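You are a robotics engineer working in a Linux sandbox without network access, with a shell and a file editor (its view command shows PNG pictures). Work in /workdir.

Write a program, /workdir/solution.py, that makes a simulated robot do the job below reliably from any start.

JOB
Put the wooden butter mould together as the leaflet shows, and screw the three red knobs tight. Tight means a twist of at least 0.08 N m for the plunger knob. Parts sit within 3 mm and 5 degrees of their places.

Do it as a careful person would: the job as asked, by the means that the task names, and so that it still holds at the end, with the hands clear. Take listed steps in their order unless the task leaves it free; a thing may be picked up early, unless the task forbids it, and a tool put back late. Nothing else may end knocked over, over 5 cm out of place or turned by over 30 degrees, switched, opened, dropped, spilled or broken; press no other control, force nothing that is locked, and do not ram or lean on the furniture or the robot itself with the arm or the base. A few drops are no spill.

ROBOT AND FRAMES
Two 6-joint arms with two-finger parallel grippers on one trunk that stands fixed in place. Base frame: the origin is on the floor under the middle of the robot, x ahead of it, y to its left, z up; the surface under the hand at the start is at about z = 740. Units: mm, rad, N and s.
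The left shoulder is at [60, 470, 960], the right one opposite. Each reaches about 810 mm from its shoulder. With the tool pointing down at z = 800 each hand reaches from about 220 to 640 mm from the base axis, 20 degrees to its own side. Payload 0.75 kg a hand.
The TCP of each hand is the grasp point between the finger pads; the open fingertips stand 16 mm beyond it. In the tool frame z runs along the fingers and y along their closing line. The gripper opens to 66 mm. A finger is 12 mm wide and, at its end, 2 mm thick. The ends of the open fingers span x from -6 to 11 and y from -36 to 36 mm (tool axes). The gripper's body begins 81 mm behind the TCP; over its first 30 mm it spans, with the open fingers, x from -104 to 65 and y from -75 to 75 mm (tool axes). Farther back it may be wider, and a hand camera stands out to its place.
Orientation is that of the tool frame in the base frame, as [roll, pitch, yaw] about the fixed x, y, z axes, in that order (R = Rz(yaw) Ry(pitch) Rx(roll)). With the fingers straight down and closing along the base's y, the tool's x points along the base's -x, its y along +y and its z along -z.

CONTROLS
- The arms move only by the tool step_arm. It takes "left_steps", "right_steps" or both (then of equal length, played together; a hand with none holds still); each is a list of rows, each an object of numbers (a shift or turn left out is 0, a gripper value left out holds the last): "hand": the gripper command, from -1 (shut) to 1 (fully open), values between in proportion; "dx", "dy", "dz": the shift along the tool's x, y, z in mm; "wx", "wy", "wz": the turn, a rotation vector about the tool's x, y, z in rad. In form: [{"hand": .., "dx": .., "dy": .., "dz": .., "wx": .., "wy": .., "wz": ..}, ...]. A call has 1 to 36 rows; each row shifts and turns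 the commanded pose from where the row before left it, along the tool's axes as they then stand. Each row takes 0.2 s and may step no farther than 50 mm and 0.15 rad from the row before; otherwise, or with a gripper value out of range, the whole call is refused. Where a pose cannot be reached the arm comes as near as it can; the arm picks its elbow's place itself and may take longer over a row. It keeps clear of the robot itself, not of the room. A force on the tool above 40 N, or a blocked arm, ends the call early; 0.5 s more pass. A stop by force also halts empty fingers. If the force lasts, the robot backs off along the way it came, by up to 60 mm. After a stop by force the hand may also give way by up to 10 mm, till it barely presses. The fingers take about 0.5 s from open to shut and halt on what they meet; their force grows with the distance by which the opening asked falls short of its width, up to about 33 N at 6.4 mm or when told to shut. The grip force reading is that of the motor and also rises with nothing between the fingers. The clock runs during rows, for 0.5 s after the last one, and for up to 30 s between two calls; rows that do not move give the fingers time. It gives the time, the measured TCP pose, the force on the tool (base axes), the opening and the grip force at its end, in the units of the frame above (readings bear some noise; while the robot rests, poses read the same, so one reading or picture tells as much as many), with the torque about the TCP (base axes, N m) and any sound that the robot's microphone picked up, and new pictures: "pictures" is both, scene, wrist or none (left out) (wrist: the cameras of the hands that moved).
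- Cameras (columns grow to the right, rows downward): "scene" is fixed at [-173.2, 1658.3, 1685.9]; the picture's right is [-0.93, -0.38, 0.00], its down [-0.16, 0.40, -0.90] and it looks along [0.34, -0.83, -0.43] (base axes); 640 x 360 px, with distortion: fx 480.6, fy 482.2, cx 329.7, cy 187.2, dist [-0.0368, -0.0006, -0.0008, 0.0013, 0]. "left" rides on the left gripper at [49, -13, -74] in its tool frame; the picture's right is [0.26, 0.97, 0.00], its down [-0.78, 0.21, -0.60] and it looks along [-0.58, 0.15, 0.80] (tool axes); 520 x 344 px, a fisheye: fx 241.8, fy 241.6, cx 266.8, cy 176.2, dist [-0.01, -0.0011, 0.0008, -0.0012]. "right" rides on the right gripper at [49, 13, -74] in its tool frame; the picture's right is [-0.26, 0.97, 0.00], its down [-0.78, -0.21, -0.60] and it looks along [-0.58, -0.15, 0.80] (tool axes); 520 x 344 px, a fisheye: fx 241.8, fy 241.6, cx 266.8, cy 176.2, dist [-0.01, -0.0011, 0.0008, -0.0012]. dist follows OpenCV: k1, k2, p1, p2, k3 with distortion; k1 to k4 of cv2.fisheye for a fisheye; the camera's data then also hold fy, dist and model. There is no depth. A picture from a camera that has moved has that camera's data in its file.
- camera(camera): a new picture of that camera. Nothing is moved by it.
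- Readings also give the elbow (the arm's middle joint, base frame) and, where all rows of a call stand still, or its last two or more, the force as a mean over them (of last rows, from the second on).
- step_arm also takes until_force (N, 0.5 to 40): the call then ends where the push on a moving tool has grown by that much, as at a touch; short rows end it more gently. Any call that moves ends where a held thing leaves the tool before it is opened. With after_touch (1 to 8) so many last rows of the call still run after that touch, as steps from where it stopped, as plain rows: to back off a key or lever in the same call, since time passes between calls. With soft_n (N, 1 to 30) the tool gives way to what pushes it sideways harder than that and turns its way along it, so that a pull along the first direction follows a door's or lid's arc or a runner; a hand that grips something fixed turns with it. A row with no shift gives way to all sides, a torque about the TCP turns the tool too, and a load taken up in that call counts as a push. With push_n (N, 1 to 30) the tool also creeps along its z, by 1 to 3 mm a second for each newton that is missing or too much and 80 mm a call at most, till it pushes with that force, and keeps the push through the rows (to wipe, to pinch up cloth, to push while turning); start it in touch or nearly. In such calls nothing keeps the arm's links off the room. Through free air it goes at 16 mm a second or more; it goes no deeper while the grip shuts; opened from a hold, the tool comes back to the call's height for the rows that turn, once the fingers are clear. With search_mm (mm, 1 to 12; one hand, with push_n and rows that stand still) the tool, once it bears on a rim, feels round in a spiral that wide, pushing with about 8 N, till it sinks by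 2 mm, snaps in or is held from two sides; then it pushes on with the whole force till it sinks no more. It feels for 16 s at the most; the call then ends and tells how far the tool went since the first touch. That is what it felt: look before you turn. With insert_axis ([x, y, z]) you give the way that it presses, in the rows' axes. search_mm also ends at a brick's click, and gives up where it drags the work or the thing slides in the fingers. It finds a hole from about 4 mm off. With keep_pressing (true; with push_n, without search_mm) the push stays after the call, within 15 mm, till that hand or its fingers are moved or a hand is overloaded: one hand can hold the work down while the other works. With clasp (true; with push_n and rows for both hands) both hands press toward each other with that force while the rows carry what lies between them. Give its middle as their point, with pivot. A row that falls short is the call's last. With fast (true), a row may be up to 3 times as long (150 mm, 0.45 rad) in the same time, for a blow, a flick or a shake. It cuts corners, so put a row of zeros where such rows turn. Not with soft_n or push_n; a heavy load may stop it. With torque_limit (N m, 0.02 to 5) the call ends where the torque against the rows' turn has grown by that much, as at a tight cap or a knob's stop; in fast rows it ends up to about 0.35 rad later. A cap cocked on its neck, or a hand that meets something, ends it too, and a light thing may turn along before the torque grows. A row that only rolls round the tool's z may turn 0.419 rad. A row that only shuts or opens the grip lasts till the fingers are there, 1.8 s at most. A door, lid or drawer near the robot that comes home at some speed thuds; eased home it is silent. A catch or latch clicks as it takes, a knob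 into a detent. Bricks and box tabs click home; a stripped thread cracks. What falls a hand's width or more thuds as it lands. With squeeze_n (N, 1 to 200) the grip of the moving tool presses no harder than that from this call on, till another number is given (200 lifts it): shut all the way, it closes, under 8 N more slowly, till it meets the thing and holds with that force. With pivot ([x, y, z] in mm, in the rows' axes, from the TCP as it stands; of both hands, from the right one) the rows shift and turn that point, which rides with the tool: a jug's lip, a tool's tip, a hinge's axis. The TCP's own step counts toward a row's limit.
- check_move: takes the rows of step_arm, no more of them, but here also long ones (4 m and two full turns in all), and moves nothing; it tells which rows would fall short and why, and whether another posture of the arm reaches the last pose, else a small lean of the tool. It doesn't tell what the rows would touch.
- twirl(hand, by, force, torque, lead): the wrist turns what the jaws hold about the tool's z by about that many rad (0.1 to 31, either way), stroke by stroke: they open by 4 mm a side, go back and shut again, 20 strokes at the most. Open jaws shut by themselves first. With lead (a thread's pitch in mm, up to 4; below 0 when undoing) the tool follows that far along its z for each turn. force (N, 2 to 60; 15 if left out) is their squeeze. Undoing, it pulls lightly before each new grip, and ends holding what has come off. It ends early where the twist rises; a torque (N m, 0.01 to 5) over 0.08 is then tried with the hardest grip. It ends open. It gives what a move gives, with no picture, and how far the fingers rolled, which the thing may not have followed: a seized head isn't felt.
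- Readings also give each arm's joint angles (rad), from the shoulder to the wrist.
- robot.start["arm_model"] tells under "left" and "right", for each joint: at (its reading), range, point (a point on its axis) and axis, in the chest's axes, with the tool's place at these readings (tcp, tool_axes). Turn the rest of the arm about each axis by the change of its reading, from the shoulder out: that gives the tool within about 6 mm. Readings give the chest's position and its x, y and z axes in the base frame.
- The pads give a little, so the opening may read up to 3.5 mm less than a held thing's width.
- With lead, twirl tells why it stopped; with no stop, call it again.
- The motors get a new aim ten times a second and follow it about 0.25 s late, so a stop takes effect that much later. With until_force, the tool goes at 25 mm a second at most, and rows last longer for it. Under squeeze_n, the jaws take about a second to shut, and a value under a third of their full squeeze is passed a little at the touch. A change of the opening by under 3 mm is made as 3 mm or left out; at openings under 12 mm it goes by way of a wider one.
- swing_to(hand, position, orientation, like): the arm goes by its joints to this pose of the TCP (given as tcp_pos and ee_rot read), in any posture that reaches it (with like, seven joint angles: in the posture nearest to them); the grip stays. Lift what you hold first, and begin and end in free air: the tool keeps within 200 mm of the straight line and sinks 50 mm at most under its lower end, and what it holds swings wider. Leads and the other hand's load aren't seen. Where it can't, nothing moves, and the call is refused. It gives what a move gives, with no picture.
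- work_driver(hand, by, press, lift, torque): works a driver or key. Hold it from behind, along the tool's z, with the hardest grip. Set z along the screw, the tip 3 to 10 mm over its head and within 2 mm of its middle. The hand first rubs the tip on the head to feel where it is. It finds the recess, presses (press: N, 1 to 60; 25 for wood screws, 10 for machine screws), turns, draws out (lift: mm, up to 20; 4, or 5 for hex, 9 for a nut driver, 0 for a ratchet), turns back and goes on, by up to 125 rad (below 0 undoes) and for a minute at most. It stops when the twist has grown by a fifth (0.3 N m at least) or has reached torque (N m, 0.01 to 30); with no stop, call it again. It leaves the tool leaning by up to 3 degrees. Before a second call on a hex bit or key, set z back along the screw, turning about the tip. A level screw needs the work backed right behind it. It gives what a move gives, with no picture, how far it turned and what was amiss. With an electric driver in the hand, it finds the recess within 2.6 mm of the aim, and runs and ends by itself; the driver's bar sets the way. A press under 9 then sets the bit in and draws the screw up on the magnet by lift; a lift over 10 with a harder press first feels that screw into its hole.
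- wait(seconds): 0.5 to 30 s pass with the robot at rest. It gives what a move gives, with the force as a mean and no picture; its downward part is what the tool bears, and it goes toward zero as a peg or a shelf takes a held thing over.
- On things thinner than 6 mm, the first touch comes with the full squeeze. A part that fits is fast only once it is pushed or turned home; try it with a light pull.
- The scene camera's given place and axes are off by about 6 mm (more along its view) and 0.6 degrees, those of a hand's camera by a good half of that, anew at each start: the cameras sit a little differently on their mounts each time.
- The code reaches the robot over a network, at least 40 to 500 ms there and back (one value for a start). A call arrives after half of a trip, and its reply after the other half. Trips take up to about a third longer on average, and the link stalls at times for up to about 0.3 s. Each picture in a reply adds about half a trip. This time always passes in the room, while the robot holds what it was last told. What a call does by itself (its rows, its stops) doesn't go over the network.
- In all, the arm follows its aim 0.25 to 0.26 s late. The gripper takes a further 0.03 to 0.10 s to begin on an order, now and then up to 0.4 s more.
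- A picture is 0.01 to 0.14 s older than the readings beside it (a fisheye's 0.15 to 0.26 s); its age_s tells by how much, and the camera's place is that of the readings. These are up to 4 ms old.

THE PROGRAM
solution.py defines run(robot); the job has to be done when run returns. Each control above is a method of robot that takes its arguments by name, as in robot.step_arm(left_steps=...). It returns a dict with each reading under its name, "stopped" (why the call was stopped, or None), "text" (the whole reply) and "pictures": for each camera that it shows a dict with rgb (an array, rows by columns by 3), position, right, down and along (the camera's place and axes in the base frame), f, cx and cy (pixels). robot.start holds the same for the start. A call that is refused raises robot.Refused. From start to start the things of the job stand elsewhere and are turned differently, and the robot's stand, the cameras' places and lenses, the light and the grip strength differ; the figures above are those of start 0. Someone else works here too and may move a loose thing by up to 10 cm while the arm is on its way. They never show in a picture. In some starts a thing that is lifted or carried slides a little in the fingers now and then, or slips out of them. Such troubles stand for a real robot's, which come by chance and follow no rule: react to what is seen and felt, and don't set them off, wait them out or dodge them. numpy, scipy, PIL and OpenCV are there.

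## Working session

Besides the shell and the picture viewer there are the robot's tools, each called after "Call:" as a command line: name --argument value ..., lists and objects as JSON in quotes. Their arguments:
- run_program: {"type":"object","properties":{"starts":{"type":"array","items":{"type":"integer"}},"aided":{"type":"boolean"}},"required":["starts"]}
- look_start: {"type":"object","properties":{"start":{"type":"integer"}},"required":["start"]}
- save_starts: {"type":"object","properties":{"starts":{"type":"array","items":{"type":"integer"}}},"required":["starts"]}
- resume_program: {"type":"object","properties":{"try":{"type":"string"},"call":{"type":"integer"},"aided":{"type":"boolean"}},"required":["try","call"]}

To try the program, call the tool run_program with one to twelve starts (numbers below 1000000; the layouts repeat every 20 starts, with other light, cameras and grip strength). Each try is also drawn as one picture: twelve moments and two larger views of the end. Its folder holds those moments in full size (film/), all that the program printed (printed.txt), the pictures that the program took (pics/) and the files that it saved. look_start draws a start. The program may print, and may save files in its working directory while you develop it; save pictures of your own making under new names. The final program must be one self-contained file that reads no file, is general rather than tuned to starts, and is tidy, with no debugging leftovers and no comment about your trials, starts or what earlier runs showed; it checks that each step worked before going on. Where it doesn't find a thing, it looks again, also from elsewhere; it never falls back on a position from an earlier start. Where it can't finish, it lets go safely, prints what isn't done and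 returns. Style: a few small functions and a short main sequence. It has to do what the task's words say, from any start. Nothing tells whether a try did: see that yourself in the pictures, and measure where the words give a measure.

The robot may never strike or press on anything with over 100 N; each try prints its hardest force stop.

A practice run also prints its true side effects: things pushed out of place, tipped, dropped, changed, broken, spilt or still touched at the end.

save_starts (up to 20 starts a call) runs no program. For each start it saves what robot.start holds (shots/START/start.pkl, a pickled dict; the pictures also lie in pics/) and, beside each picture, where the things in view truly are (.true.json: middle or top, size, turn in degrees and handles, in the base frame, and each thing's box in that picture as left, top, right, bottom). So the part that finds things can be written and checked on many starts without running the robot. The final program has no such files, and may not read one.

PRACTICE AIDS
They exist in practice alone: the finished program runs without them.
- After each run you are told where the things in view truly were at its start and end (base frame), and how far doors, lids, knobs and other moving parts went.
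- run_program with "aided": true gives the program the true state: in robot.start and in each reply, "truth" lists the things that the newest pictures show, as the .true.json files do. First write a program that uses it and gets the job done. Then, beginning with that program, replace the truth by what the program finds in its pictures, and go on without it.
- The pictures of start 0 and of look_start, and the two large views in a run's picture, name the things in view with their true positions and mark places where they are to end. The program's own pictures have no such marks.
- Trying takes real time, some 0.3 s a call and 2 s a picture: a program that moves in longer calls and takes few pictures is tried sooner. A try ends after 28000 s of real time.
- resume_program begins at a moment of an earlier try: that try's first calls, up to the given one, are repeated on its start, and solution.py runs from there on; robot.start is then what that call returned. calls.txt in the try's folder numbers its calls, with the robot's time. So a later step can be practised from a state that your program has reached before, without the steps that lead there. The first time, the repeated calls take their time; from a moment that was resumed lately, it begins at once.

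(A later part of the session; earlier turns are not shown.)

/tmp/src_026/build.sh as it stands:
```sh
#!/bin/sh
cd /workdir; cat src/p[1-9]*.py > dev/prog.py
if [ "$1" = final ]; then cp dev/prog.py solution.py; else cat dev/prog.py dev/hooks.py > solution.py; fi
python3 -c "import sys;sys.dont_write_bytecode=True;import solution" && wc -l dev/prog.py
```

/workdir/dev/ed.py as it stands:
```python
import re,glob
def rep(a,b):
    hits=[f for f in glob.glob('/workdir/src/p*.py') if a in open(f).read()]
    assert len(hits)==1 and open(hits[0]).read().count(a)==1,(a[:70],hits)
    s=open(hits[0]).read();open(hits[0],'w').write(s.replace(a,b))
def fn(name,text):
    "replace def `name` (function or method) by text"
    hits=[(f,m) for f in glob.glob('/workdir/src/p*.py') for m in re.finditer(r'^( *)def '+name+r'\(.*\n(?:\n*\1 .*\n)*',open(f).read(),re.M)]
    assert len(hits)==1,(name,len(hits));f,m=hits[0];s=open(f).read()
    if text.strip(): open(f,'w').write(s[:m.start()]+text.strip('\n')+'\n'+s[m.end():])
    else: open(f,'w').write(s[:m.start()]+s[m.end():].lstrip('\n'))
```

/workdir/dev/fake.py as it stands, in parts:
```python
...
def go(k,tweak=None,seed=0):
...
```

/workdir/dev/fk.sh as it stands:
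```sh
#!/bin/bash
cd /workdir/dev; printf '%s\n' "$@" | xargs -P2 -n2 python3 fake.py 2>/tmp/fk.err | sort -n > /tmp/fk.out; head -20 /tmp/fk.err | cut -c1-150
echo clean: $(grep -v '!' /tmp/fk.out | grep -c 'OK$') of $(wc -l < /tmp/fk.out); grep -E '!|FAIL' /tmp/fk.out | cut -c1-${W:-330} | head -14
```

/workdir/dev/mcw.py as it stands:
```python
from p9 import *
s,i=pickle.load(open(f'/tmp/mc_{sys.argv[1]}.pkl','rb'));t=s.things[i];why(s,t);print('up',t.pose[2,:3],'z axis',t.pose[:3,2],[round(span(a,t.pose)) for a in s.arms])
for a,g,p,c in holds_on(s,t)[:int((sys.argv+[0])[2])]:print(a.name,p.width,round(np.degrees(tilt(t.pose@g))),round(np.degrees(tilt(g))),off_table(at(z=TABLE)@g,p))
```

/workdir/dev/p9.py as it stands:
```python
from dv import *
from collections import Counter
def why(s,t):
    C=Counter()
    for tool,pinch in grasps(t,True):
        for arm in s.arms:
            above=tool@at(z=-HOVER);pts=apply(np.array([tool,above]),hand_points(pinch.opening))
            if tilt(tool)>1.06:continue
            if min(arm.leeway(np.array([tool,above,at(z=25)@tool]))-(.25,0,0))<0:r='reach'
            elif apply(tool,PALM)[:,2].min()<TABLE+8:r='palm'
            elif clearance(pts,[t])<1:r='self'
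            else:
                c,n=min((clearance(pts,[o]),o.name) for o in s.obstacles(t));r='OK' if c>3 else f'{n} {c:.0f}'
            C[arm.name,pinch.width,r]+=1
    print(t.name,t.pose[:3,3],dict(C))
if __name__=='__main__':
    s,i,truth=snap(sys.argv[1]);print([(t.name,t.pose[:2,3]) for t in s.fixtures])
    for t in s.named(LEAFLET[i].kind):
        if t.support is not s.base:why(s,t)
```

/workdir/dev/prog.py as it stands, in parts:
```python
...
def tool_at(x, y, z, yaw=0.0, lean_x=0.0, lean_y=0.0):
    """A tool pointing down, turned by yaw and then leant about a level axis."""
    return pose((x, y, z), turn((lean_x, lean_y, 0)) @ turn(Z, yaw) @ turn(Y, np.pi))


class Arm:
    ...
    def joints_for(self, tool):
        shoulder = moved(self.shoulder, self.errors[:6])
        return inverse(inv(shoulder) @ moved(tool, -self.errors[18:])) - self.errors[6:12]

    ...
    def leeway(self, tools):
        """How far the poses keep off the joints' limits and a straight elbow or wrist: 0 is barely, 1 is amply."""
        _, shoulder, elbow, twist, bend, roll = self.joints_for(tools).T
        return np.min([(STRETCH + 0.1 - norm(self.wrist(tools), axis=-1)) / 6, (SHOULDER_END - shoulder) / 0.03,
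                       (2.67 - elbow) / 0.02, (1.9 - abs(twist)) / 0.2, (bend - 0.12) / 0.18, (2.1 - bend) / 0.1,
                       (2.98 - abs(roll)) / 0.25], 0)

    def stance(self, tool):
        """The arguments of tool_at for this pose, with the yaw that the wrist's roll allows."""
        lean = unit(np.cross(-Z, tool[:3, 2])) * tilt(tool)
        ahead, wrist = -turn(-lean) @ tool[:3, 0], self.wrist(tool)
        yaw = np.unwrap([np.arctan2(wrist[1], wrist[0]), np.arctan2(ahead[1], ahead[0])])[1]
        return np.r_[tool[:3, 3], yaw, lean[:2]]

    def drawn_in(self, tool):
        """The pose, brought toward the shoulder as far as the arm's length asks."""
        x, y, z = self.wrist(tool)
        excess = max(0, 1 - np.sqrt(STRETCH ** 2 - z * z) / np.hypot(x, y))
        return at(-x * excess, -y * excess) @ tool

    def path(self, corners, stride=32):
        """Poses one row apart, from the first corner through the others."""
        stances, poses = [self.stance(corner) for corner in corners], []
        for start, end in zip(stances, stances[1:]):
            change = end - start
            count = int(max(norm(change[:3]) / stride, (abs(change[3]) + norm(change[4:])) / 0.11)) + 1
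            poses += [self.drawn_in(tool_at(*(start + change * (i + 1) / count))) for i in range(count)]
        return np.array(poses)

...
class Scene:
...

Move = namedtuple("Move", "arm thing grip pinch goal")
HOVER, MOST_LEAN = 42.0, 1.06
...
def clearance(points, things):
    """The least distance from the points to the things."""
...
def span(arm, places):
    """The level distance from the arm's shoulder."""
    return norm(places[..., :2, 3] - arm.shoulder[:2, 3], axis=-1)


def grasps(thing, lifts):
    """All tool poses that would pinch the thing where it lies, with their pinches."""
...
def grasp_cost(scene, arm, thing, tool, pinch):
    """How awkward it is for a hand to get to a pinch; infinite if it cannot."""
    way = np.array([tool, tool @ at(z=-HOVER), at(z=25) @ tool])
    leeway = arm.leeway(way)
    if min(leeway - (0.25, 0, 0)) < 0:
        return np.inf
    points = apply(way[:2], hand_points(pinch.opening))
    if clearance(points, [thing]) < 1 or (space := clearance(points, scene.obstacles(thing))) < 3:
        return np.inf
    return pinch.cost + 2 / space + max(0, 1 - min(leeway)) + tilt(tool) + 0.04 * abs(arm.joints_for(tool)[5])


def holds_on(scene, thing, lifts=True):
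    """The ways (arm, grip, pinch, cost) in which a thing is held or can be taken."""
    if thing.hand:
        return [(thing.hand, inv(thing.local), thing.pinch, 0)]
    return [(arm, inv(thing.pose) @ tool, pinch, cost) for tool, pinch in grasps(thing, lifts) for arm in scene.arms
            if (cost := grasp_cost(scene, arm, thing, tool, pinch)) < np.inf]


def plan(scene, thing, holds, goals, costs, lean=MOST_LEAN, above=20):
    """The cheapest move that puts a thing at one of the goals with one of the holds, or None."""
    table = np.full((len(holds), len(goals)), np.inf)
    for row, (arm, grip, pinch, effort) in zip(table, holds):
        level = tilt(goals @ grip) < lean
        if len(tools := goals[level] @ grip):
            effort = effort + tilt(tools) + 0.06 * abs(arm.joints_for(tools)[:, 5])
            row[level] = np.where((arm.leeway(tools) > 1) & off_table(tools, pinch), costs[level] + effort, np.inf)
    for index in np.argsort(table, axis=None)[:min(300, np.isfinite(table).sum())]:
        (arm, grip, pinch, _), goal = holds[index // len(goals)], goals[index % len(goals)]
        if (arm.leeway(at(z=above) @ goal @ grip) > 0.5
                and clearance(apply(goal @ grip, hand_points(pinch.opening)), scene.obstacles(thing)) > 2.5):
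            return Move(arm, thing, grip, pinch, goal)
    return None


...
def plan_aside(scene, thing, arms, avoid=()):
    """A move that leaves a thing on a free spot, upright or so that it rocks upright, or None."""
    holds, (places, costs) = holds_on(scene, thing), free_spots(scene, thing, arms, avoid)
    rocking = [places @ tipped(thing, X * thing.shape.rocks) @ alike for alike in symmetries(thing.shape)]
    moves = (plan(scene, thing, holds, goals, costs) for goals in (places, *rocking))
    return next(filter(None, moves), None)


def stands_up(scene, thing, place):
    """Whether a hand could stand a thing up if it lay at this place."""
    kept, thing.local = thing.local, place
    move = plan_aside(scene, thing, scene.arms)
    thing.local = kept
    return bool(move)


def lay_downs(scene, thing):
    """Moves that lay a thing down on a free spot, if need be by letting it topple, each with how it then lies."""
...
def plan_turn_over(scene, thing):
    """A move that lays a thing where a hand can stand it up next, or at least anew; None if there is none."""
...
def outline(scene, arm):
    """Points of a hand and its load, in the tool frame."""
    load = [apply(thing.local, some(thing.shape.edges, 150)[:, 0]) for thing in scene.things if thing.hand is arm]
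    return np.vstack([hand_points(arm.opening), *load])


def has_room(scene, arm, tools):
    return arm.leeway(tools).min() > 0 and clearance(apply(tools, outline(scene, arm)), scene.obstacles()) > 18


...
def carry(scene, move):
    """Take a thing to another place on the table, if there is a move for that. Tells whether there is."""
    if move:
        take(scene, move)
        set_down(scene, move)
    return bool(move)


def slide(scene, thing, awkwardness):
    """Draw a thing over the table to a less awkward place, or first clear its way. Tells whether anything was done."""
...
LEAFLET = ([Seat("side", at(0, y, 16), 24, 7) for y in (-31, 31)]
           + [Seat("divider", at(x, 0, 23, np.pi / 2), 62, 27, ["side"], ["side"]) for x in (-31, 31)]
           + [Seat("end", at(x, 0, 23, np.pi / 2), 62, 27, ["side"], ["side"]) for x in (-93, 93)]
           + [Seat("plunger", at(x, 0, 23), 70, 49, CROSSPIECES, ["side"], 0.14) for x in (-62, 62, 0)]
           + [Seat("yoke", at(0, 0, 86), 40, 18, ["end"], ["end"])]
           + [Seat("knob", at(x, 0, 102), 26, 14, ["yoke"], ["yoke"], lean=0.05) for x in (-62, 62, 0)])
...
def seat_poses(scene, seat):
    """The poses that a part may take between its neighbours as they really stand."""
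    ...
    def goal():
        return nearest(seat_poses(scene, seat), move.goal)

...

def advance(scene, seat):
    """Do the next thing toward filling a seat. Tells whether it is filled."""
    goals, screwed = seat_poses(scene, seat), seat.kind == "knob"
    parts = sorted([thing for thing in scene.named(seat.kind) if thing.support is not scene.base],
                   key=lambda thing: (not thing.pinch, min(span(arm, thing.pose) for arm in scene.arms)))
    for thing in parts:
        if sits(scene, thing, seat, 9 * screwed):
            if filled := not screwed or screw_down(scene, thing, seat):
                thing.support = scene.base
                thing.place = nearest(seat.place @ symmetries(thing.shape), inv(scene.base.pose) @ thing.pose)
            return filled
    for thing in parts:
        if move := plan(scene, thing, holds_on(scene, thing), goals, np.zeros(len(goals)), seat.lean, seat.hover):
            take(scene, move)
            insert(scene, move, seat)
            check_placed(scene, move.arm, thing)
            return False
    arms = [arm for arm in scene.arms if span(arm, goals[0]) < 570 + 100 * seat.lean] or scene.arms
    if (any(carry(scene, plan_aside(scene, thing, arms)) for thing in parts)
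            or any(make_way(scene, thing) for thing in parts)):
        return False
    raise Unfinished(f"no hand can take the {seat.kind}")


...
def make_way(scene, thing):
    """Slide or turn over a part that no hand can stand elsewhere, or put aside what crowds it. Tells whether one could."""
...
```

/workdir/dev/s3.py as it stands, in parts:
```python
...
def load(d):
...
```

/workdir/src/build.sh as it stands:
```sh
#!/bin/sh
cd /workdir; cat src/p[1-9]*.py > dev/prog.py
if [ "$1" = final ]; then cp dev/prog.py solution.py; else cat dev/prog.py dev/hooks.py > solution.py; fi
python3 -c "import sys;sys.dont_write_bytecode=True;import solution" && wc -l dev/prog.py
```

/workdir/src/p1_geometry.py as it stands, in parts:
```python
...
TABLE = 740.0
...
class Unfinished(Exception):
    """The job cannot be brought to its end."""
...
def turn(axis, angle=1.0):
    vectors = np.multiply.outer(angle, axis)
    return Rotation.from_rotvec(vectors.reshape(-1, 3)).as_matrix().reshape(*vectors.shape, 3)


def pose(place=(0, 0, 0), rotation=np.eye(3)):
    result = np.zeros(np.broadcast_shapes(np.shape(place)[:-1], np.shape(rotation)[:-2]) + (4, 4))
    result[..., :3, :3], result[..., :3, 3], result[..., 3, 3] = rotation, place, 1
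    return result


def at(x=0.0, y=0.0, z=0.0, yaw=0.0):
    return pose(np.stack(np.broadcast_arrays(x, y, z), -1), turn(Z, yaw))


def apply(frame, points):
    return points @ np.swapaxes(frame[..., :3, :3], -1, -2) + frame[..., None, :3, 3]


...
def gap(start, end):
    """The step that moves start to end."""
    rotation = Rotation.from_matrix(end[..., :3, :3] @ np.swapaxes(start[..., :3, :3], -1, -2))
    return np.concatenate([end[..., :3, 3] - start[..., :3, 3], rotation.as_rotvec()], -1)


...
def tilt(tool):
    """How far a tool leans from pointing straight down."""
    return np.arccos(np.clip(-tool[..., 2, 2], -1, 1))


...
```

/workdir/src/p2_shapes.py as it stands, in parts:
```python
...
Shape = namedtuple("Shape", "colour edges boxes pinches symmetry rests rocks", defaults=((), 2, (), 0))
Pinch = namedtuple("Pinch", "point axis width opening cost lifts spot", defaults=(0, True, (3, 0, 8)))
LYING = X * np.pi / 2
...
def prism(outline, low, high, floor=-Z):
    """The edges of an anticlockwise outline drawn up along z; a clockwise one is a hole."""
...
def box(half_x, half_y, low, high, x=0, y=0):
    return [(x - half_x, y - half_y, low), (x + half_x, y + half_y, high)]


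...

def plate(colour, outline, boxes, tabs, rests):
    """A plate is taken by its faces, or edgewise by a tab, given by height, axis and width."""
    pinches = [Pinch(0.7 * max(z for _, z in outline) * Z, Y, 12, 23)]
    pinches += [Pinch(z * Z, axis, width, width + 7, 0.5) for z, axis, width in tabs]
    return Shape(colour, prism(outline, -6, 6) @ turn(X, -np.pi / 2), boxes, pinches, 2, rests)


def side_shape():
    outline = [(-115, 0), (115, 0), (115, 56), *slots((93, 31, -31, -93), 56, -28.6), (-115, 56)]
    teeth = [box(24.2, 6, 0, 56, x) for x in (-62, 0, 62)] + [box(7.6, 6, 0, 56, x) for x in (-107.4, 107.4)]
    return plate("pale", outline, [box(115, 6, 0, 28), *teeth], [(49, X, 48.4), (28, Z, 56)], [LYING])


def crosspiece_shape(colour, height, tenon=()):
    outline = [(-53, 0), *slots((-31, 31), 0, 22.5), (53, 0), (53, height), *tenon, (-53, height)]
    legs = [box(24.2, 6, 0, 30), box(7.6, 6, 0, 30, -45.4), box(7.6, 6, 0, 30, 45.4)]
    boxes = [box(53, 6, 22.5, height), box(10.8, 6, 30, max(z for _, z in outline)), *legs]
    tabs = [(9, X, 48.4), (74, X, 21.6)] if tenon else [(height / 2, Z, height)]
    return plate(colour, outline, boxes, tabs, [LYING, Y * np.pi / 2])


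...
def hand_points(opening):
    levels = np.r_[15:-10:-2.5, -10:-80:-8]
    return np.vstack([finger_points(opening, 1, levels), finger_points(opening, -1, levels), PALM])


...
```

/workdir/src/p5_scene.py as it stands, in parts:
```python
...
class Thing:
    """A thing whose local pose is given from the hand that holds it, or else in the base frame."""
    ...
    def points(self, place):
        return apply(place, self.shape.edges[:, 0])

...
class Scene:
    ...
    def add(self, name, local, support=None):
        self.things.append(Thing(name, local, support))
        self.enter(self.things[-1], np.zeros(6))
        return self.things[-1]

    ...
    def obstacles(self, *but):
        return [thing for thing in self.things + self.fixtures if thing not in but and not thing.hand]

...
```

```bash
cd /workdir/dev; cat > mcx.py <<'E'
import mc
from mc import *
c0=prog.crossing;seen=set()
def crossing(scene,arm,goal):
    try:return c0(scene,arm,goal)
    except Mishap:
        key=arm.joints.round(1).tobytes()
        if key not in seen:
            seen.add(key);print(arm.name,'from',arm.joints,'to',arm.joints_for(goal),'st',arm.stance(arm.tool),arm.stance(goal))
            up=[arm.drawn_in(tool_at(*arm.stance(tool)[:4])) for tool in (arm.tool, goal)]
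            for level,bt in product((855,900),([],up)):
                lifted=lambda tool:at(z=max(0, level - apply(tool, outline(scene, arm))[:, 2].min())) @ tool
                cs=[lifted(t) for t in (arm.tool,*bt,at(z=15)@goal)];w=arm.path([cs[0],*cs],12);l=arm.leeway(w);i=l.argmin()
                print('  ',level,len(bt),f'{i}/{len(w)}',l[i].round(2),arm.joints_for(w[i]),round(clearance(apply(w,outline(scene,arm)),scene.obstacles())))
        raise
prog.crossing=crossing
for k in map(int,sys.argv[1:]):
    mc.rg=np.random.default_rng(k);state['k']=k;dropped.clear();go(k%100,seed=k//100)
E
KINDS="side divider end" python3 mcx.py 102 104 105 106 2>&1 | grep -v '^[0-9]' | cut -c1-220 | head -40; for f in 101_2 104_3 104_2 102_7; do python3 mcw.py $f | cut -c1-400; done
```

```text
right from [ 0.5   0.88  1.19  0.69  1.04 -1.7 ] to [-0.1   0.87  1.31  0.44  1.94  0.35] st [ 499.09 -123.64  763.13    1.86    0.5     0.15] [ 417.59 -437.06  814.4    -0.52    0.52    0.91]
   855 0 29/30 -0.12 [-0.1   0.69  1.31  0.48  2.11  0.42] 21
   855 2 42/43 -0.12 [-0.1   0.69  1.31  0.48  2.11  0.42] 26
   900 0 29/30 -1.09 [-0.1   0.62  1.27  0.5   2.21  0.48] 66
   900 2 42/43 -1.09 [-0.1   0.62  1.27  0.5   2.21  0.48] 70
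right from [ 0.6   0.53  2.01  0.6   1.08 -2.66] to [0.11 0.9  1.19 0.16 2.   0.1 ] st [ 255.36 -232.65  759.95    2.86    0.17    0.59] [ 423.95 -414.5   815.13   -0.      0.      0.96]
   855 0 30/31 -0.93 [0.11 0.73 1.16 0.17 2.19 0.12] 27
   855 2 42/43 -0.93 [0.11 0.73 1.16 0.17 2.19 0.12] 26
   900 0 30/31 -2.02 [0.11 0.68 1.11 0.18 2.3  0.13] 60
   900 2 42/43 -2.02 [0.11 0.68 1.11 0.18 2.3  0.13] 58
left from [ 0.65  0.53  2.11 -0.89  0.81  2.47] to [0.12 0.96 1.15 0.13 1.97 0.13] st [384.43 584.28 759.95  -1.05  -0.53  -0.31] [423.95 540.   811.13  -0.     0.     0.96]
   855 0 22/23 -0.55 [0.12 0.79 1.13 0.14 2.16 0.15] 69
   855 2 25/26 -0.55 [0.12 0.79 1.13 0.14 2.16 0.15] 90
   900 0 22/23 -1.62 [0.12 0.73 1.09 0.15 2.26 0.17] 98
   900 2 25/26 -1.62 [0.12 0.73 1.09 0.15 2.26 0.17] 100
right from [ 1.06  0.67  1.65 -0.42  1.16  2.44] to [0.4  0.85 1.27 0.44 2.   0.35] st [ 328.19 -169.63  759.99   -1.09   -0.46   -0.24] [ 363.99 -270.    835.4    -0.      0.      1.05]
   855 0 23/24 -0.82 [0.4  0.68 1.25 0.47 2.18 0.44] 61
   855 2 25/26 -0.82 [0.4  0.68 1.25 0.47 2.18 0.44] 73
   900 0 23/24 -1.84 [0.4  0.62 1.19 0.51 2.28 0.49] 94
   900 2 25/26 -1.84 [0.4  0.62 1.19 0.51 2.28 0.49] 94
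right from [ 0.43  0.63  1.85 -1.19  1.07  2.41] to [-0.01  1.11  0.63  0.06  2.   -0.02] st [ 510.43 -446.11  800.05   -1.05   -0.83   -0.48] [ 537.05 -480.    799.13    0.      0.      0.61]
   855 0 22/23 -1.19 [-0.01  1.01  0.52  0.05  2.22 -0.02] 80
   855 2 25/26 -1.19 [-0.01  1.01  0.52  0.05  2.22 -0.02] 87
   900 0 22/23 -1.96 [-0.01  0.93  0.52  0.05  2.3  -0.02] 100
   900 2 25/26 -1.96 [-0.01  0.93  0.52  0.05  2.3  -0.02] 100
right from [ 0.66  0.38  2.22  0.86  0.81 -2.4 ] to [0.16 0.87 1.31 0.21 1.99 0.13] st [ 240.28 -210.5   772.73    2.39    0.36    0.38] [ 391.73 -390.    814.4    -0.      0.      1.05]
   855 0 29/30 -0.79 [0.16 0.69 1.3  0.23 2.18 0.17] 33
   855 2 37/38 -0.79 [0.16 0.69 1.3  0.23 2.18 0.17] 29
   900 0 29/30 -1.85 [0.16 0.62 1.26 0.24 2.28 0.19] 61
   900 2 37/38 -1.85 [0.16 0.62 1.26 0.24 2.28 0.19] 59
side [502.   266.76 796.  ] {('left', 12, 'self'): 9, ('right', 12, 'reach'): 42, ('left', 12, 'OK'): 33, ('left', 48.4, 'reach'): 31, ('right', 48.4, 'reach'): 42, ('left', 48.4, 'self'): 11}
up [ 0.  0. -1.] z axis [-0.  0. -1.] [486, 859]
side [529.04 465.63 796.  ] {('left', 12, 'self'): 10, ('right', 12, 'reach'): 42, ('left', 12, 'long rack -2'): 7, ('left', 12, 'long rack -1'): 6, ('left', 12, 'long rack -0'): 14, ('left', 12, 'long rack 1'): 2, ('left', 12, 'long rack 0'): 2, ('left', 12, 'long rack -3'): 1, ('left', 48.4, 'reach'): 30, ('right', 48.4, 'reach'): 42, ('left', 48.4, 'self'): 12}
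up [ 0.  0. -1.] z axis [-0. -0. -1.] [469, 1047]
side [552.44 352.45 796.  ] {('left', 12, 'self'): 9, ('right', 12, 'reach'): 42, ('left', 12, 'side -6'): 4, ('left', 12, 'side -5'): 6, ('left', 12, 'side -4'): 14, ('left', 12, 'side -3'): 9, ('left', 48.4, 'reach'): 33, ('right', 48.4, 'reach'): 42, ('left', 48.4, 'self'): 9}
up [ 0.  0. -1.] z axis [ 0. -0. -1.] [506, 959]
end [509.21 -46.69 746.  ] {('left', 48.4, 'reach'): 42, ('right', 48.4, 'reach'): 35, ('right', 48.4, 'end -6'): 1, ('right', 48.4, 'end -4'): 4, ('right', 48.4, 'end -3'): 1, ('right', 48.4, 'end 2'): 1, ('left', 21.6, 'reach'): 42, ('right', 21.6, 'reach'): 38, ('right', 21.6, 'self'): 4}
up [0. 1. 0.] z axis [0.74 0.67 0.  ] [685, 617]
```

```bash
cd /workdir/src; PYTHONPATH=../dev python3 - <<'E'
from ed import *
fn('plate','''
def plate(colour, outline, boxes, tabs, rests):
    """A plate is taken by its faces, best high in the middle, or edgewise by a tab, given by x, z, axis and width."""
    half, top = np.max(outline, 0)
    pinches = [Pinch((x * min(62, half - 12), 0, z * top), Y, 12, 23, 0.4 * abs(x) + 0.7 - z)
               for x, z in product((0, -1, 1), (0.7, 0.25))]
    pinches += [Pinch((x, 0, z), axis, width, width + 7, 0.5 + 0.01 * abs(x)) for x, z, axis, width in tabs]
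    return Shape(colour, prism(outline, -6, 6) @ turn(X, -np.pi / 2), boxes, pinches, 2, rests)
''')
rep('''    return plate("pale", outline, [box(115, 6, 0, 28), *teeth], [(49, X, 48.4), (28, Z, 56)], [LYING])''',
'''    tabs = [tab for x in (0, -62, 62) for tab in ((x, 49, X, 48.4), (x, 28, Z, 56))]
    return plate("pale", outline, [box(115, 6, 0, 28), *teeth], tabs, [LYING])''')
rep('''    tabs = [(9, X, 48.4), (74, X, 21.6)] if tenon else [(height / 2, Z, height)]''',
'''    tabs = [(0, 74, X, 21.6) if tenon else (0, height / 2, Z, height), (0, 9, X, 48.4), (-45.4, 9, X, 15.2), (45.4, 9, X, 15.2)]''')
rep('''    def path(self''','''    def can_lift(self, tool):
        return self.leeway(self.drawn_in(at(z=110) @ tool)) > 0

    def path(self''')
rep('''    if min(leeway - (0.25, 0, 0)) < 0:''','''    if min(leeway - (0.25, 0, 0)) < 0 or not arm.can_lift(tool):''')
rep('''        if (arm.leeway(at(z=above) @ goal @ grip) > 0.5
''','''        if (arm.leeway(at(z=above) @ goal @ grip) > 0.5 and arm.can_lift(goal @ grip)
''')
rep('''arm.leeway(tools).min() > 0 and''','''arm.leeway(tools).min() > -0.25 and''')
E
grep -n "min(62" *.py
```

```text
p2_shapes.py:68:    pinches = [Pinch((x * min(62, half - 12), 0, z * top), Y, 12, 23, 0.4 * abs(x) + 0.7 - z)
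```

```bash
cd /workdir/src; PYTHONPATH=../dev python3 - <<'E'
from ed import *
rep('min(62, half - 12)','min(62, half - 8)')
rep('''        if move := plan(scene, thing, holds_on(scene, thing), goals, np.zeros(len(goals)), seat.lean, seat.hover):''',
'''        best_holds = [hold for hold in holds_on(scene, thing) if not hold.pinch.cost]
        if move := plan(scene, thing, best_holds, goals, np.zeros(len(goals)), seat.lean, seat.hover):''')
rep('''Move = namedtuple(''','''# A grip is the tool's pose from the thing.
Hold = namedtuple("Hold", "arm grip pinch cost")
Move = namedtuple(''')
fn('holds_on','''
def holds_on(scene, thing, lifts=True):
    """The ways in which a thing is held or can be taken."""
    if thing.hand:
        return [Hold(thing.hand, inv(thing.local), thing.pinch, 0)]
    return [Hold(arm, inv(thing.pose) @ tool, pinch, cost) for tool, pinch in grasps(thing, lifts) for arm in scene.arms
            if (cost := grasp_cost(scene, arm, thing, tool, pinch)) < np.inf]
''')
rep('0.4 * abs(x) + 0.7 - z)','0.7 - z + 0.4 * abs(x))')
E
./build.sh; cd ../dev; rm -f /tmp/mc_*;  time (printf '%s\n' {100..113} | KINDS="side divider end" timeout 570 xargs -P2 -n1 python3 mc.py 2>&1 | cut -c1-320 | head -20)
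```

```text
1671 dev/prog.py
101 43 siF(364,112):2 siD(502,267):3 diS(488,-258):2 diS(456,-22):2 enF(558,-23):3 enF(464,-26):3
100 83 siD(476,192):3 siD(472,106):3 diD(522,-92):3 diF(470,-44):3 enD(686,-300):3 enF(622,-334):14FAIL#7a step
102 54 siF(604,209):3 siF(414,359):2 diD(255,-277):3 diD(499,-122):3 enS(496,-151):3 enF(539,-20):3
104 53 siD(529,466):3 siD(552,352):3 diF(253,-232):3 diS(292,-89):2 enF(541,-228):3 enD(526,-54):3
103 75 siF(507,272):2 siF(425,171):2 diS(411,-71):2 diF(399,-161):3 enF(351,-218):3 enD(509,-379):16FAIL#7a step
105 36 siF(448,183):2 siF(648,353):3 diF(324,-171):3 diF(522,-10):3 enF(344,-201):2 enS(493,-28):2
106 78 siF(275,244):3 siD(481,203):3 diF(277,-159):4 diS(426,-360):2 enD(239,-210):3 enD(292,-142):3
107 62 siF(298,318):3 siF(354,182):2 diS(440,-23):2 diF(373,-267):4 enF(631,-132):3 enF(447,123):2
108 56 siF(607,520):3 siD(414,280):3 diS(399,-125):2 diS(422,-89):2 enS(430,-124):2 enF(696,-190):3
109 71 siF(358,164):2 siF(559,418):3 diF(424,-324):3 diF(541,-61):4 enS(488,-288):2 enD(511,-56):3
111 27 siF(334,249):2 siF(416,100):2 diS(510,-161):2 diS(547,-368):2 enF(498,-137):3 enS(543,-38):2
110 56 siF(507,48):2 siD(640,272):3 diS(381,-226):2 diF(537,-451):4 enD(511,-167):3 enS(551,-218):3
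112 62 siF(254,317):3 siF(427,146):2 diF(392,-232):3 diD(419,-172):3 enS(437,-90):2 enF(694,-139):3
113 71 siF(327,168):2 siF(446,192):2 diF(223,-218):4 diS(589,-188):3 enF(518,-50):3 enD(538,-260):3
real	7m4.396s
user	13m45.282s
sys	0m1.948s
```

```bash
cd /workdir/dev; python3 - <<'E' 2>&1 | cut -c1-250 | head -40
from p9 import *
s,i=pickle.load(open('/tmp/mc_103_7.pkl','rb'));t=s.things[i];why(s,t);print(t.pose[2,:3],t.pose[:3,2])
print([(o.name,o.pose[:2,3].round().tolist()) for o in s.things if not o.support])
for m,p in islice(lay_downs(s,t),12):
    print(m.arm.name,m.pinch.width,m.goal[:3,3].round(),m.goal[2,:3],p[:3,2],stands_up(s,t,p))
print(plan_aside(s,t,s.arms) is not None)
g=seat_poses(s,LEAFLET[5]);print([span(a,g[0]) for a in s.arms])
E
```

```text
end [ 500. -360.  740.] {('left', 12, 'reach'): 282, ('right', 12, 'reach'): 145, ('right', 12, 'OK'): 132, ('right', 12, 'self'): 5, ('left', 21.6, 'reach'): 50, ('right', 21.6, 'OK'): 50, ('left', 48.4, 'reach'): 42, ('right', 48.4, 'palm'): 4, ('r
[0. 0. 1.] [0. 0. 1.]
[('base', [309.0, -39.0]), ('long rack', [502.0, 506.0]), ('short rack', [542.0, -80.0]), ('end', [500.0, -360.0]), ('yoke', [670.0, 294.0]), ('plunger', [286.0, 386.0]), ('plunger', [631.0, 595.0]), ('plunger', [751.0, 550.0]), ('knob', [698.0, 122.
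right 12 [ 500. -390.  793.] [-1.  0.  0.] [-0.5  -0.87  0.  ] True
right 12 [ 470. -360.  793.] [1. 0. 0.] [-0.87  0.5   0.  ] True
right 12 [ 440. -360.  793.] [-1.  0.  0.] [-0.5   0.87  0.  ] True
right 12 [ 440. -390.  793.] [-1.  0.  0.] [0. 1. 0.] True
right 12 [ 470. -420.  793.] [-1.  0.  0.] [-0. -1.  0.] True
right 12 [ 410. -330.  793.] [1. 0. 0.] [-0.87  0.5   0.  ] True
right 12 [ 560. -420.  793.] [1. 0. 0.] [-0.87  0.5   0.  ] True
right 12 [ 470. -420.  793.] [-1.  0.  0.] [0. 1. 0.] True
right 12 [ 440. -450.  793.] [-1.  0.  0.] [-0.5   0.87  0.  ] True
right 12 [ 530. -450.  793.] [1. 0. 0.] [-0.87  0.5   0.  ] True
right 12 [ 440. -420.  793.] [-1.  0.  0.] [-0.5   0.87  0.  ] True
right 12 [ 530. -420.  793.] [-1.  0.  0.] [ 0.5  -0.87  0.  ] True
True
[np.float64(512.6911302548391), np.float64(590.3382871024107)]
```

```bash
cd /workdir/dev; python3 - <<'E' 2>&1 | cut -c1-250 | head -40
from p9 import *
s,i=pickle.load(open('/tmp/mc_103_7.pkl','rb'));t=s.things[i]
seat=LEAFLET[5];g=seat_poses(s,seat)
H=[h for h in holds_on(s,t) if not h.pinch.cost];print(len(H),gap(pose(),t.pose))
for h in H:
    for G in g:
        T=G@h.grip
        if tilt(T)<.45 and h.arm.leeway(T)>-1:print(round(np.degrees(tilt(T))),h.arm.leeway(T).round(2),h.arm.leeway(at(z=62)@T).round(2),h.arm.can_lift(T),clearance(apply(T,hand_points(23)),s.obstacles(t)).round(1))
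E
./fk.sh 3 103 0 100; cat /tmp/fk.out
```

```text
23 [ 500.   -360.    740.      0.      0.      3.14]
5 0.37 -1.35 True 15.3
5 0.79 -0.93 True 15.3
0 0.64 -1.09 True 15.7
0 0.56 -1.17 True 15.7
5 0.85 -0.86 True 14.8
5 0.27 -1.44 True 14.8
10 1.0 -0.68 True 14.0
10 -0.08 -1.74 True 14.0
15 1.08 -0.52 True 13.5
15 -0.48 -2.06 True 13.5
20 1.09 -0.41 True 13.1
20 -0.94 -2.41 True 13.1
25 1.04 -0.34 True 12.7
25 1.07 -0.36 True 13.2
20 1.09 -0.44 True 13.8
20 -0.78 -2.29 True 13.8
15 1.06 -0.57 True 14.2
15 -0.34 -1.95 True 14.2
10 0.95 -0.73 True 14.7
10 0.04 -1.63 True 14.7
5 0.79 -0.93 True 15.3
5 0.37 -1.35 True 15.3
0 0.56 -1.17 True 15.7
0 0.64 -1.09 True 15.7
5 0.27 -1.44 True 14.8
5 0.85 -0.86 True 14.8
10 -0.08 -1.74 True 14.0
10 1.0 -0.68 True 14.0
15 -0.48 -2.06 True 13.5
15 1.08 -0.52 True 13.5
20 -0.94 -2.41 True 13.1
20 1.09 -0.41 True 13.1
25 1.04 -0.34 True 12.7
clean: 0 of 4
0 0 58 457 1338 baL0~(309,-44,0) siL0 siL5 diR0 diR0 enR0_ enR0_ enR0_ enR0_ enR0_ enR0_ enR0_ enR0_ enR0_ enR0_ enR0_ enR0_ enR0_ enR0_ enR0_ enR0_ !Stopped, as a step failed too often. Not done: fit the next 
0 1 54 457 1345 baL0~(309,-42,0) siL0 siL5 diR0 diR0 enR0_ enR0_ enR0_ enR0_ enR0_ enR0_ enR0_ enR0_ enR0_ enR0_ enR0_ enR0_ enR0_ enR0_ enR0_ enR0_ !Stopped, as a step failed too often. Not done: fit the next 
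3 0 48 497 1549 baL0~(309,-41,36) siL5 siL0 diR0 diR10 enR20_ enR0 enR30_ enR0_ enR0_ enR0_ enR0_ enR0_ enR0_ enR0_ enR0_ enR0_ enR0_ enR0_ enR0_ enR0_ enR0_ enR0_ !Stopped, as a step failed too often. Not done: fit the next 
3 1 47 497 1558 baL0~(309,-39,36) siL5 siL0 diR0 diR10 enR20_ enR0 enR30_ enR0_ enR0_ enR0_ enR0_ enR0_ enR0_ enR0_ enR0_ enR0_ enR0_ enR0_ enR0_ enR0_ enR0_ enR0_ !Stopped, as a step failed too often. Not done: fit the next 
0 0 58 457 1338 baL0~(309,-44,0) siL0 siL5 diR0 diR0 enR0_ enR0_ enR0_ enR0_ enR0_ enR0_ enR0_ enR0_ enR0_ enR0_ enR0_ enR0_ enR0_ enR0_ enR0_ enR0_ !Stopped, as a step failed too often. Not done: fit the next 
0 1 54 457 1345 baL0~(309,-42,0) siL0 siL5 diR0 diR0 enR0_ enR0_ enR0_ enR0_ enR0_ enR0_ enR0_ enR0_ enR0_ enR0_ enR0_ enR0_ enR0_ enR0_ enR0_ enR0_ !Stopped, as a step failed too often. Not done: fit the next 
3 0 48 497 1549 baL0~(309,-41,36) siL5 siL0 diR0 diR10 enR20_ enR0 enR30_ enR0_ enR0_ enR0_ enR0_ enR0_ enR0_ enR0_ enR0_ enR0_ enR0_ enR0_ enR0_ enR0_ enR0_ enR0_ !Stopped, as a step failed too often. Not done: fit the next 
3 1 47 497 1558 baL0~(309,-39,36) siL5 siL0 diR0 diR10 enR20_ enR0 enR30_ enR0_ enR0_ enR0_ enR0_ enR0_ enR0_ enR0_ enR0_ enR0_ enR0_ enR0_ enR0_ enR0_ enR0_ enR0_ !Stopped, as a step failed too often. Not done: fit the next 
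```

```bash
cd /workdir/src; PYTHONPATH=../dev python3 - <<'E'
from ed import *
fn('plate','''
def plate(colour, outline, boxes, tabs, rests):
    """A plate is taken by its faces, best high in the middle, or edgewise by a tab (x, z, axis, width, cost)."""
    half, top = np.max(outline, 0)
    pinches = [Pinch((x * min(62, half - 8), 0, z * top), Y, 12, 23, 0.7 - z + 0.4 * abs(x))
               for x, z in product((0, -1, 1), (0.7, 0.25))]
    pinches += [Pinch((x, 0, z), axis, width, width + 7, cost) for x, z, axis, width, cost in tabs]
    return Shape(colour, prism(outline, -6, 6) @ turn(X, -np.pi / 2), boxes, pinches, 2, rests)
''')
rep('''[tab for x in (0, -62, 62) for tab in ((x, 49, X, 48.4), (x, 28, Z, 56))]''',
    '''[(x, *tab, 0.5 + abs(x) / 100) for x in (0, -62, 62) for tab in ((49, X, 48.4), (28, Z, 56))]''')
rep('''    tabs = [(0, 74, X, 21.6) if tenon else (0, height / 2, Z, height), (0, 9, X, 48.4), (-45.4, 9, X, 15.2), (45.4, 9, X, 15.2)]''',
'''    tabs = [(0, 74, X, 21.6, 0.25) if tenon else (0, height / 2, Z, height, 0.5),
            (0, 9, X, 48.4, 0.6), (-45.4, 9, X, 15.2, 1), (45.4, 9, X, 15.2, 1)]''')
rep('''        best_holds = [hold for hold in holds_on(scene, thing) if not hold.pinch.cost]
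        if move := plan(scene, thing, best_holds, goals, np.zeros(len(goals)), seat.lean, seat.hover):''',
'''        if move := plan_seat(scene, thing, holds_on(scene, thing), seat):''')
rep('''    arms = [arm for arm in scene.arms if span(arm, goals[0]) < 570 + 100 * seat.lean] or scene.arms
    if (any(carry(scene, plan_aside(scene, thing, arms)) for thing in parts)
            or any(make_way(scene, thing) for thing in parts)):
        return False
    raise Unfinished(f"no hand can take the {seat.kind}")''','''    if not prepare(scene, parts, seat):
        raise Unfinished(f"no hand can bring the {seat.kind} to its place")
    return False''')
rep('''    goals, screwed = seat_poses(scene, seat), seat.kind == "knob"
''','''    screwed = seat.kind == "knob"
''')
rep('''def advance(''','''def plan_seat(scene, thing, holds, seat):
    """A move that seats a part with one of its best pinches, or None."""
    goals, firm = seat_poses(scene, seat), [hold for hold in holds if hold.pinch.cost < 0.3]
    return plan(scene, thing, firm, goals, np.zeros(len(goals)), seat.lean, seat.hover)


def serves(scene, arm, seat):
    """Whether an arm could fill a seat if it held the part."""
    model = Thing(seat.kind, at(z=TABLE))
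    holds = [Hold(arm, inv(model.pose) @ tool, pinch, 0) for tool, pinch in grasps(model, True)]
    return bool(plan_seat(scene, model, holds, seat))


def prepare(scene, parts, seat):
    """Do something toward a hand being able to seat one of the parts. Tells whether there was anything to do."""
    arms = [arm for arm in scene.arms if serves(scene, arm, seat)]
    if not arms:
        return clear_round(scene, scene.base)
    return (any(carry(scene, plan_aside(scene, thing, arms)) for thing in parts)
            or any(shift(scene, thing) or clear_round(scene, thing) for thing in parts))


def advance(''')
fn('make_way','''
def shift(scene, thing):
    """Slide or turn over a part that no hand can stand elsewhere. Tells whether one could."""
    if thing.upright:
        return slide(scene, thing, partial(part_awkwardness, scene, thing))
    return carry(scene, plan_turn_over(scene, thing))


def clear_round(scene, thing):
    """Take away one of the loose parts that crowd a thing. Tells whether a hand could."""
    crowd = [other for other in scene.things if other is not thing and not other.support
             and clearance(thing.points(thing.pose), [other]) < 45]
    return any(carry(scene, plan_aside(scene, other, scene.arms, [other]) or plan_turn_over(scene, other))
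               for other in crowd)
''')
E
./build.sh; cd ../dev; W=200 ./fk.sh {0..19}; cut -c1-170 /tmp/fk.out
```

```text
1695 dev/prog.py
clean: 20 of 20
0 0 34 489 1897 baL0~(309,-44,0) siL0 siL5 diR0 diR0 enR5 enR5 plL0 plL30_ plL15 plL60_ plL0 yoL20~ yoL0 knR0 knR0 knR40_ knR0 OK
1 0 26 443 1752 baL0~(332,-20,27) siL0 siL0 diR0 diR0 enR0 enR15 plL20 plL20 plL25 yoL20~ yoL0 knR0 knR0 knR55_ knR0 OK
2 0 27 454 1759 baL0~(341,-28,0) siL0 siL5 diR0 diR0 enR0 enR0 plL10 plR0 plL25 yoR10~ yoR0 knR0 knR0 knR25_ knR0 OK
3 0 41 505 2065 baL0~(309,-41,36) siL5 siL0 diR0 diR10 enR20 enR30_ enR5 plL10 plL0 plL35_ plL0 yoL5~ yoL0 knR0 knR5_ knR0 knL50_ knL0 OK
4 0 34 445 1667 baL0~(344,-19,0) siL0 siL0 diR0 diR0 enR0 enR0 plL0 plL35_ plL10 plR45_ plR0 yoL0 knR0 knR0 knR10_ knR0 OK
5 0 28 442 1708 baL0~(338,-36,22) siL0 siL25 diR0 diR0 enR5 enR5 plL10 plL0 plL20 yoR30~ yoL10 knR0 knR0 knR0 OK
6 0 34 430 1575 baR0~(332,-31,-4) siL10 siL0 diR0 diR0 enR0 enR0 plL0 plL10 plL10 knR0_ yoR25~ yoR0 knR0 knR0 knR0 OK
7 0 25 420 1605 baL0~(288,-23,0) siL0 siL0 diR0 diR0 enR5 enR0 plL0 plL10 plL25 yoL0 knR0 knR0 knR15_ knR0 OK
8 0 37 460 1765 plL0_ knR0_ baL0~(286,-24,0) siL0 siL0 diR0 diR0 enR0 enR15 plL10 plL5 plL20 yoL15 knR0 knR0 knL40_ knL0 OK
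9 0 40 481 1806 plL0_ baL0~(317,-37,0) siL0 siL0 diR0 diR0 enR5 enR5 plL0 plL15 plL20 yoL25~ yoL0 knR0 knR0 knR30_ knR0 OK
10 0 29 430 1679 baR0~(313,-33,0) siL0 siL0 diR0 diR0 enR0 enR5 plL15 plL25 plL40_ plL0 yoR25 knR0 knR0 knR30_ knR0 OK
11 0 31 443 1702 baR0~(339,-37,0) siL0 siL20 diR0 diR0 enR5 enR5 plR0 plL10 plL20 yoL35~ yoL0 knR0 knR0 knR15_ knR0 OK
12 0 45 501 1906 plL0_ knR0_ baL0~(310,-35,0) siL0 siL0 diR0 diR0 enR5 enR10 plL0 plL15 plL35_ plL0 yoL15~ yoL0 knR0 knR0 knR0 OK
13 0 36 457 1705 baL0~(332,-20,45) siL0 siL0 diR0 diR0 enR0 enR0 plL10 plL5 plL45_ plL0 yoL25~ yoL0 knR0 knR0 knR5_ knR0 OK
14 0 24 401 1593 baL0~(331,-11,0) siL0 siL0 diR0 diR0 enR0 enR0 plL5 plL5 plL25 yoL0 knR0 knR0 knR40_ knR0 OK
15 0 36 462 1787 plL0_ baL0~(283,-22,0) siL0 siL0 diR0 diR0 enR15 enR25 plL0 plL10 plL15 yoL30~ yoL0 knR0 knR0 knR0 OK
16 0 35 463 1762 knR0_ baL0~(300,-31,0) siL0 siL0 diR0 diR0 enR5 enR0 plL0 plL15 plL25 yoL25~ yoL0 knR0 knR0 knR0 OK
17 0 28 451 1729 baL0~(294,-25,0) siL0 siL0 diR0 diR0 enR5 enR0 plL0 plL10 plL15 yoL30~ yoL0 knR0 knR0 knR20_ knR0 OK
18 0 48 493 1943 plL0_ knR0_ baL0~(331,-37,13) siL0 siL0 diR0 diR5 enR15 enR25 plL0 plR15 plL0 yoL15~ yoL0 knR0 knR0 knR0 OK
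19 0 29 453 1785 knR0_ baL0~(334,-23,0) siL0 siL0 diR0 diR10 enR20 enR35_ enR0 plL0 plL15 plL15 yoL10~ yoL0 knR0 knR0 knR0 OK
```

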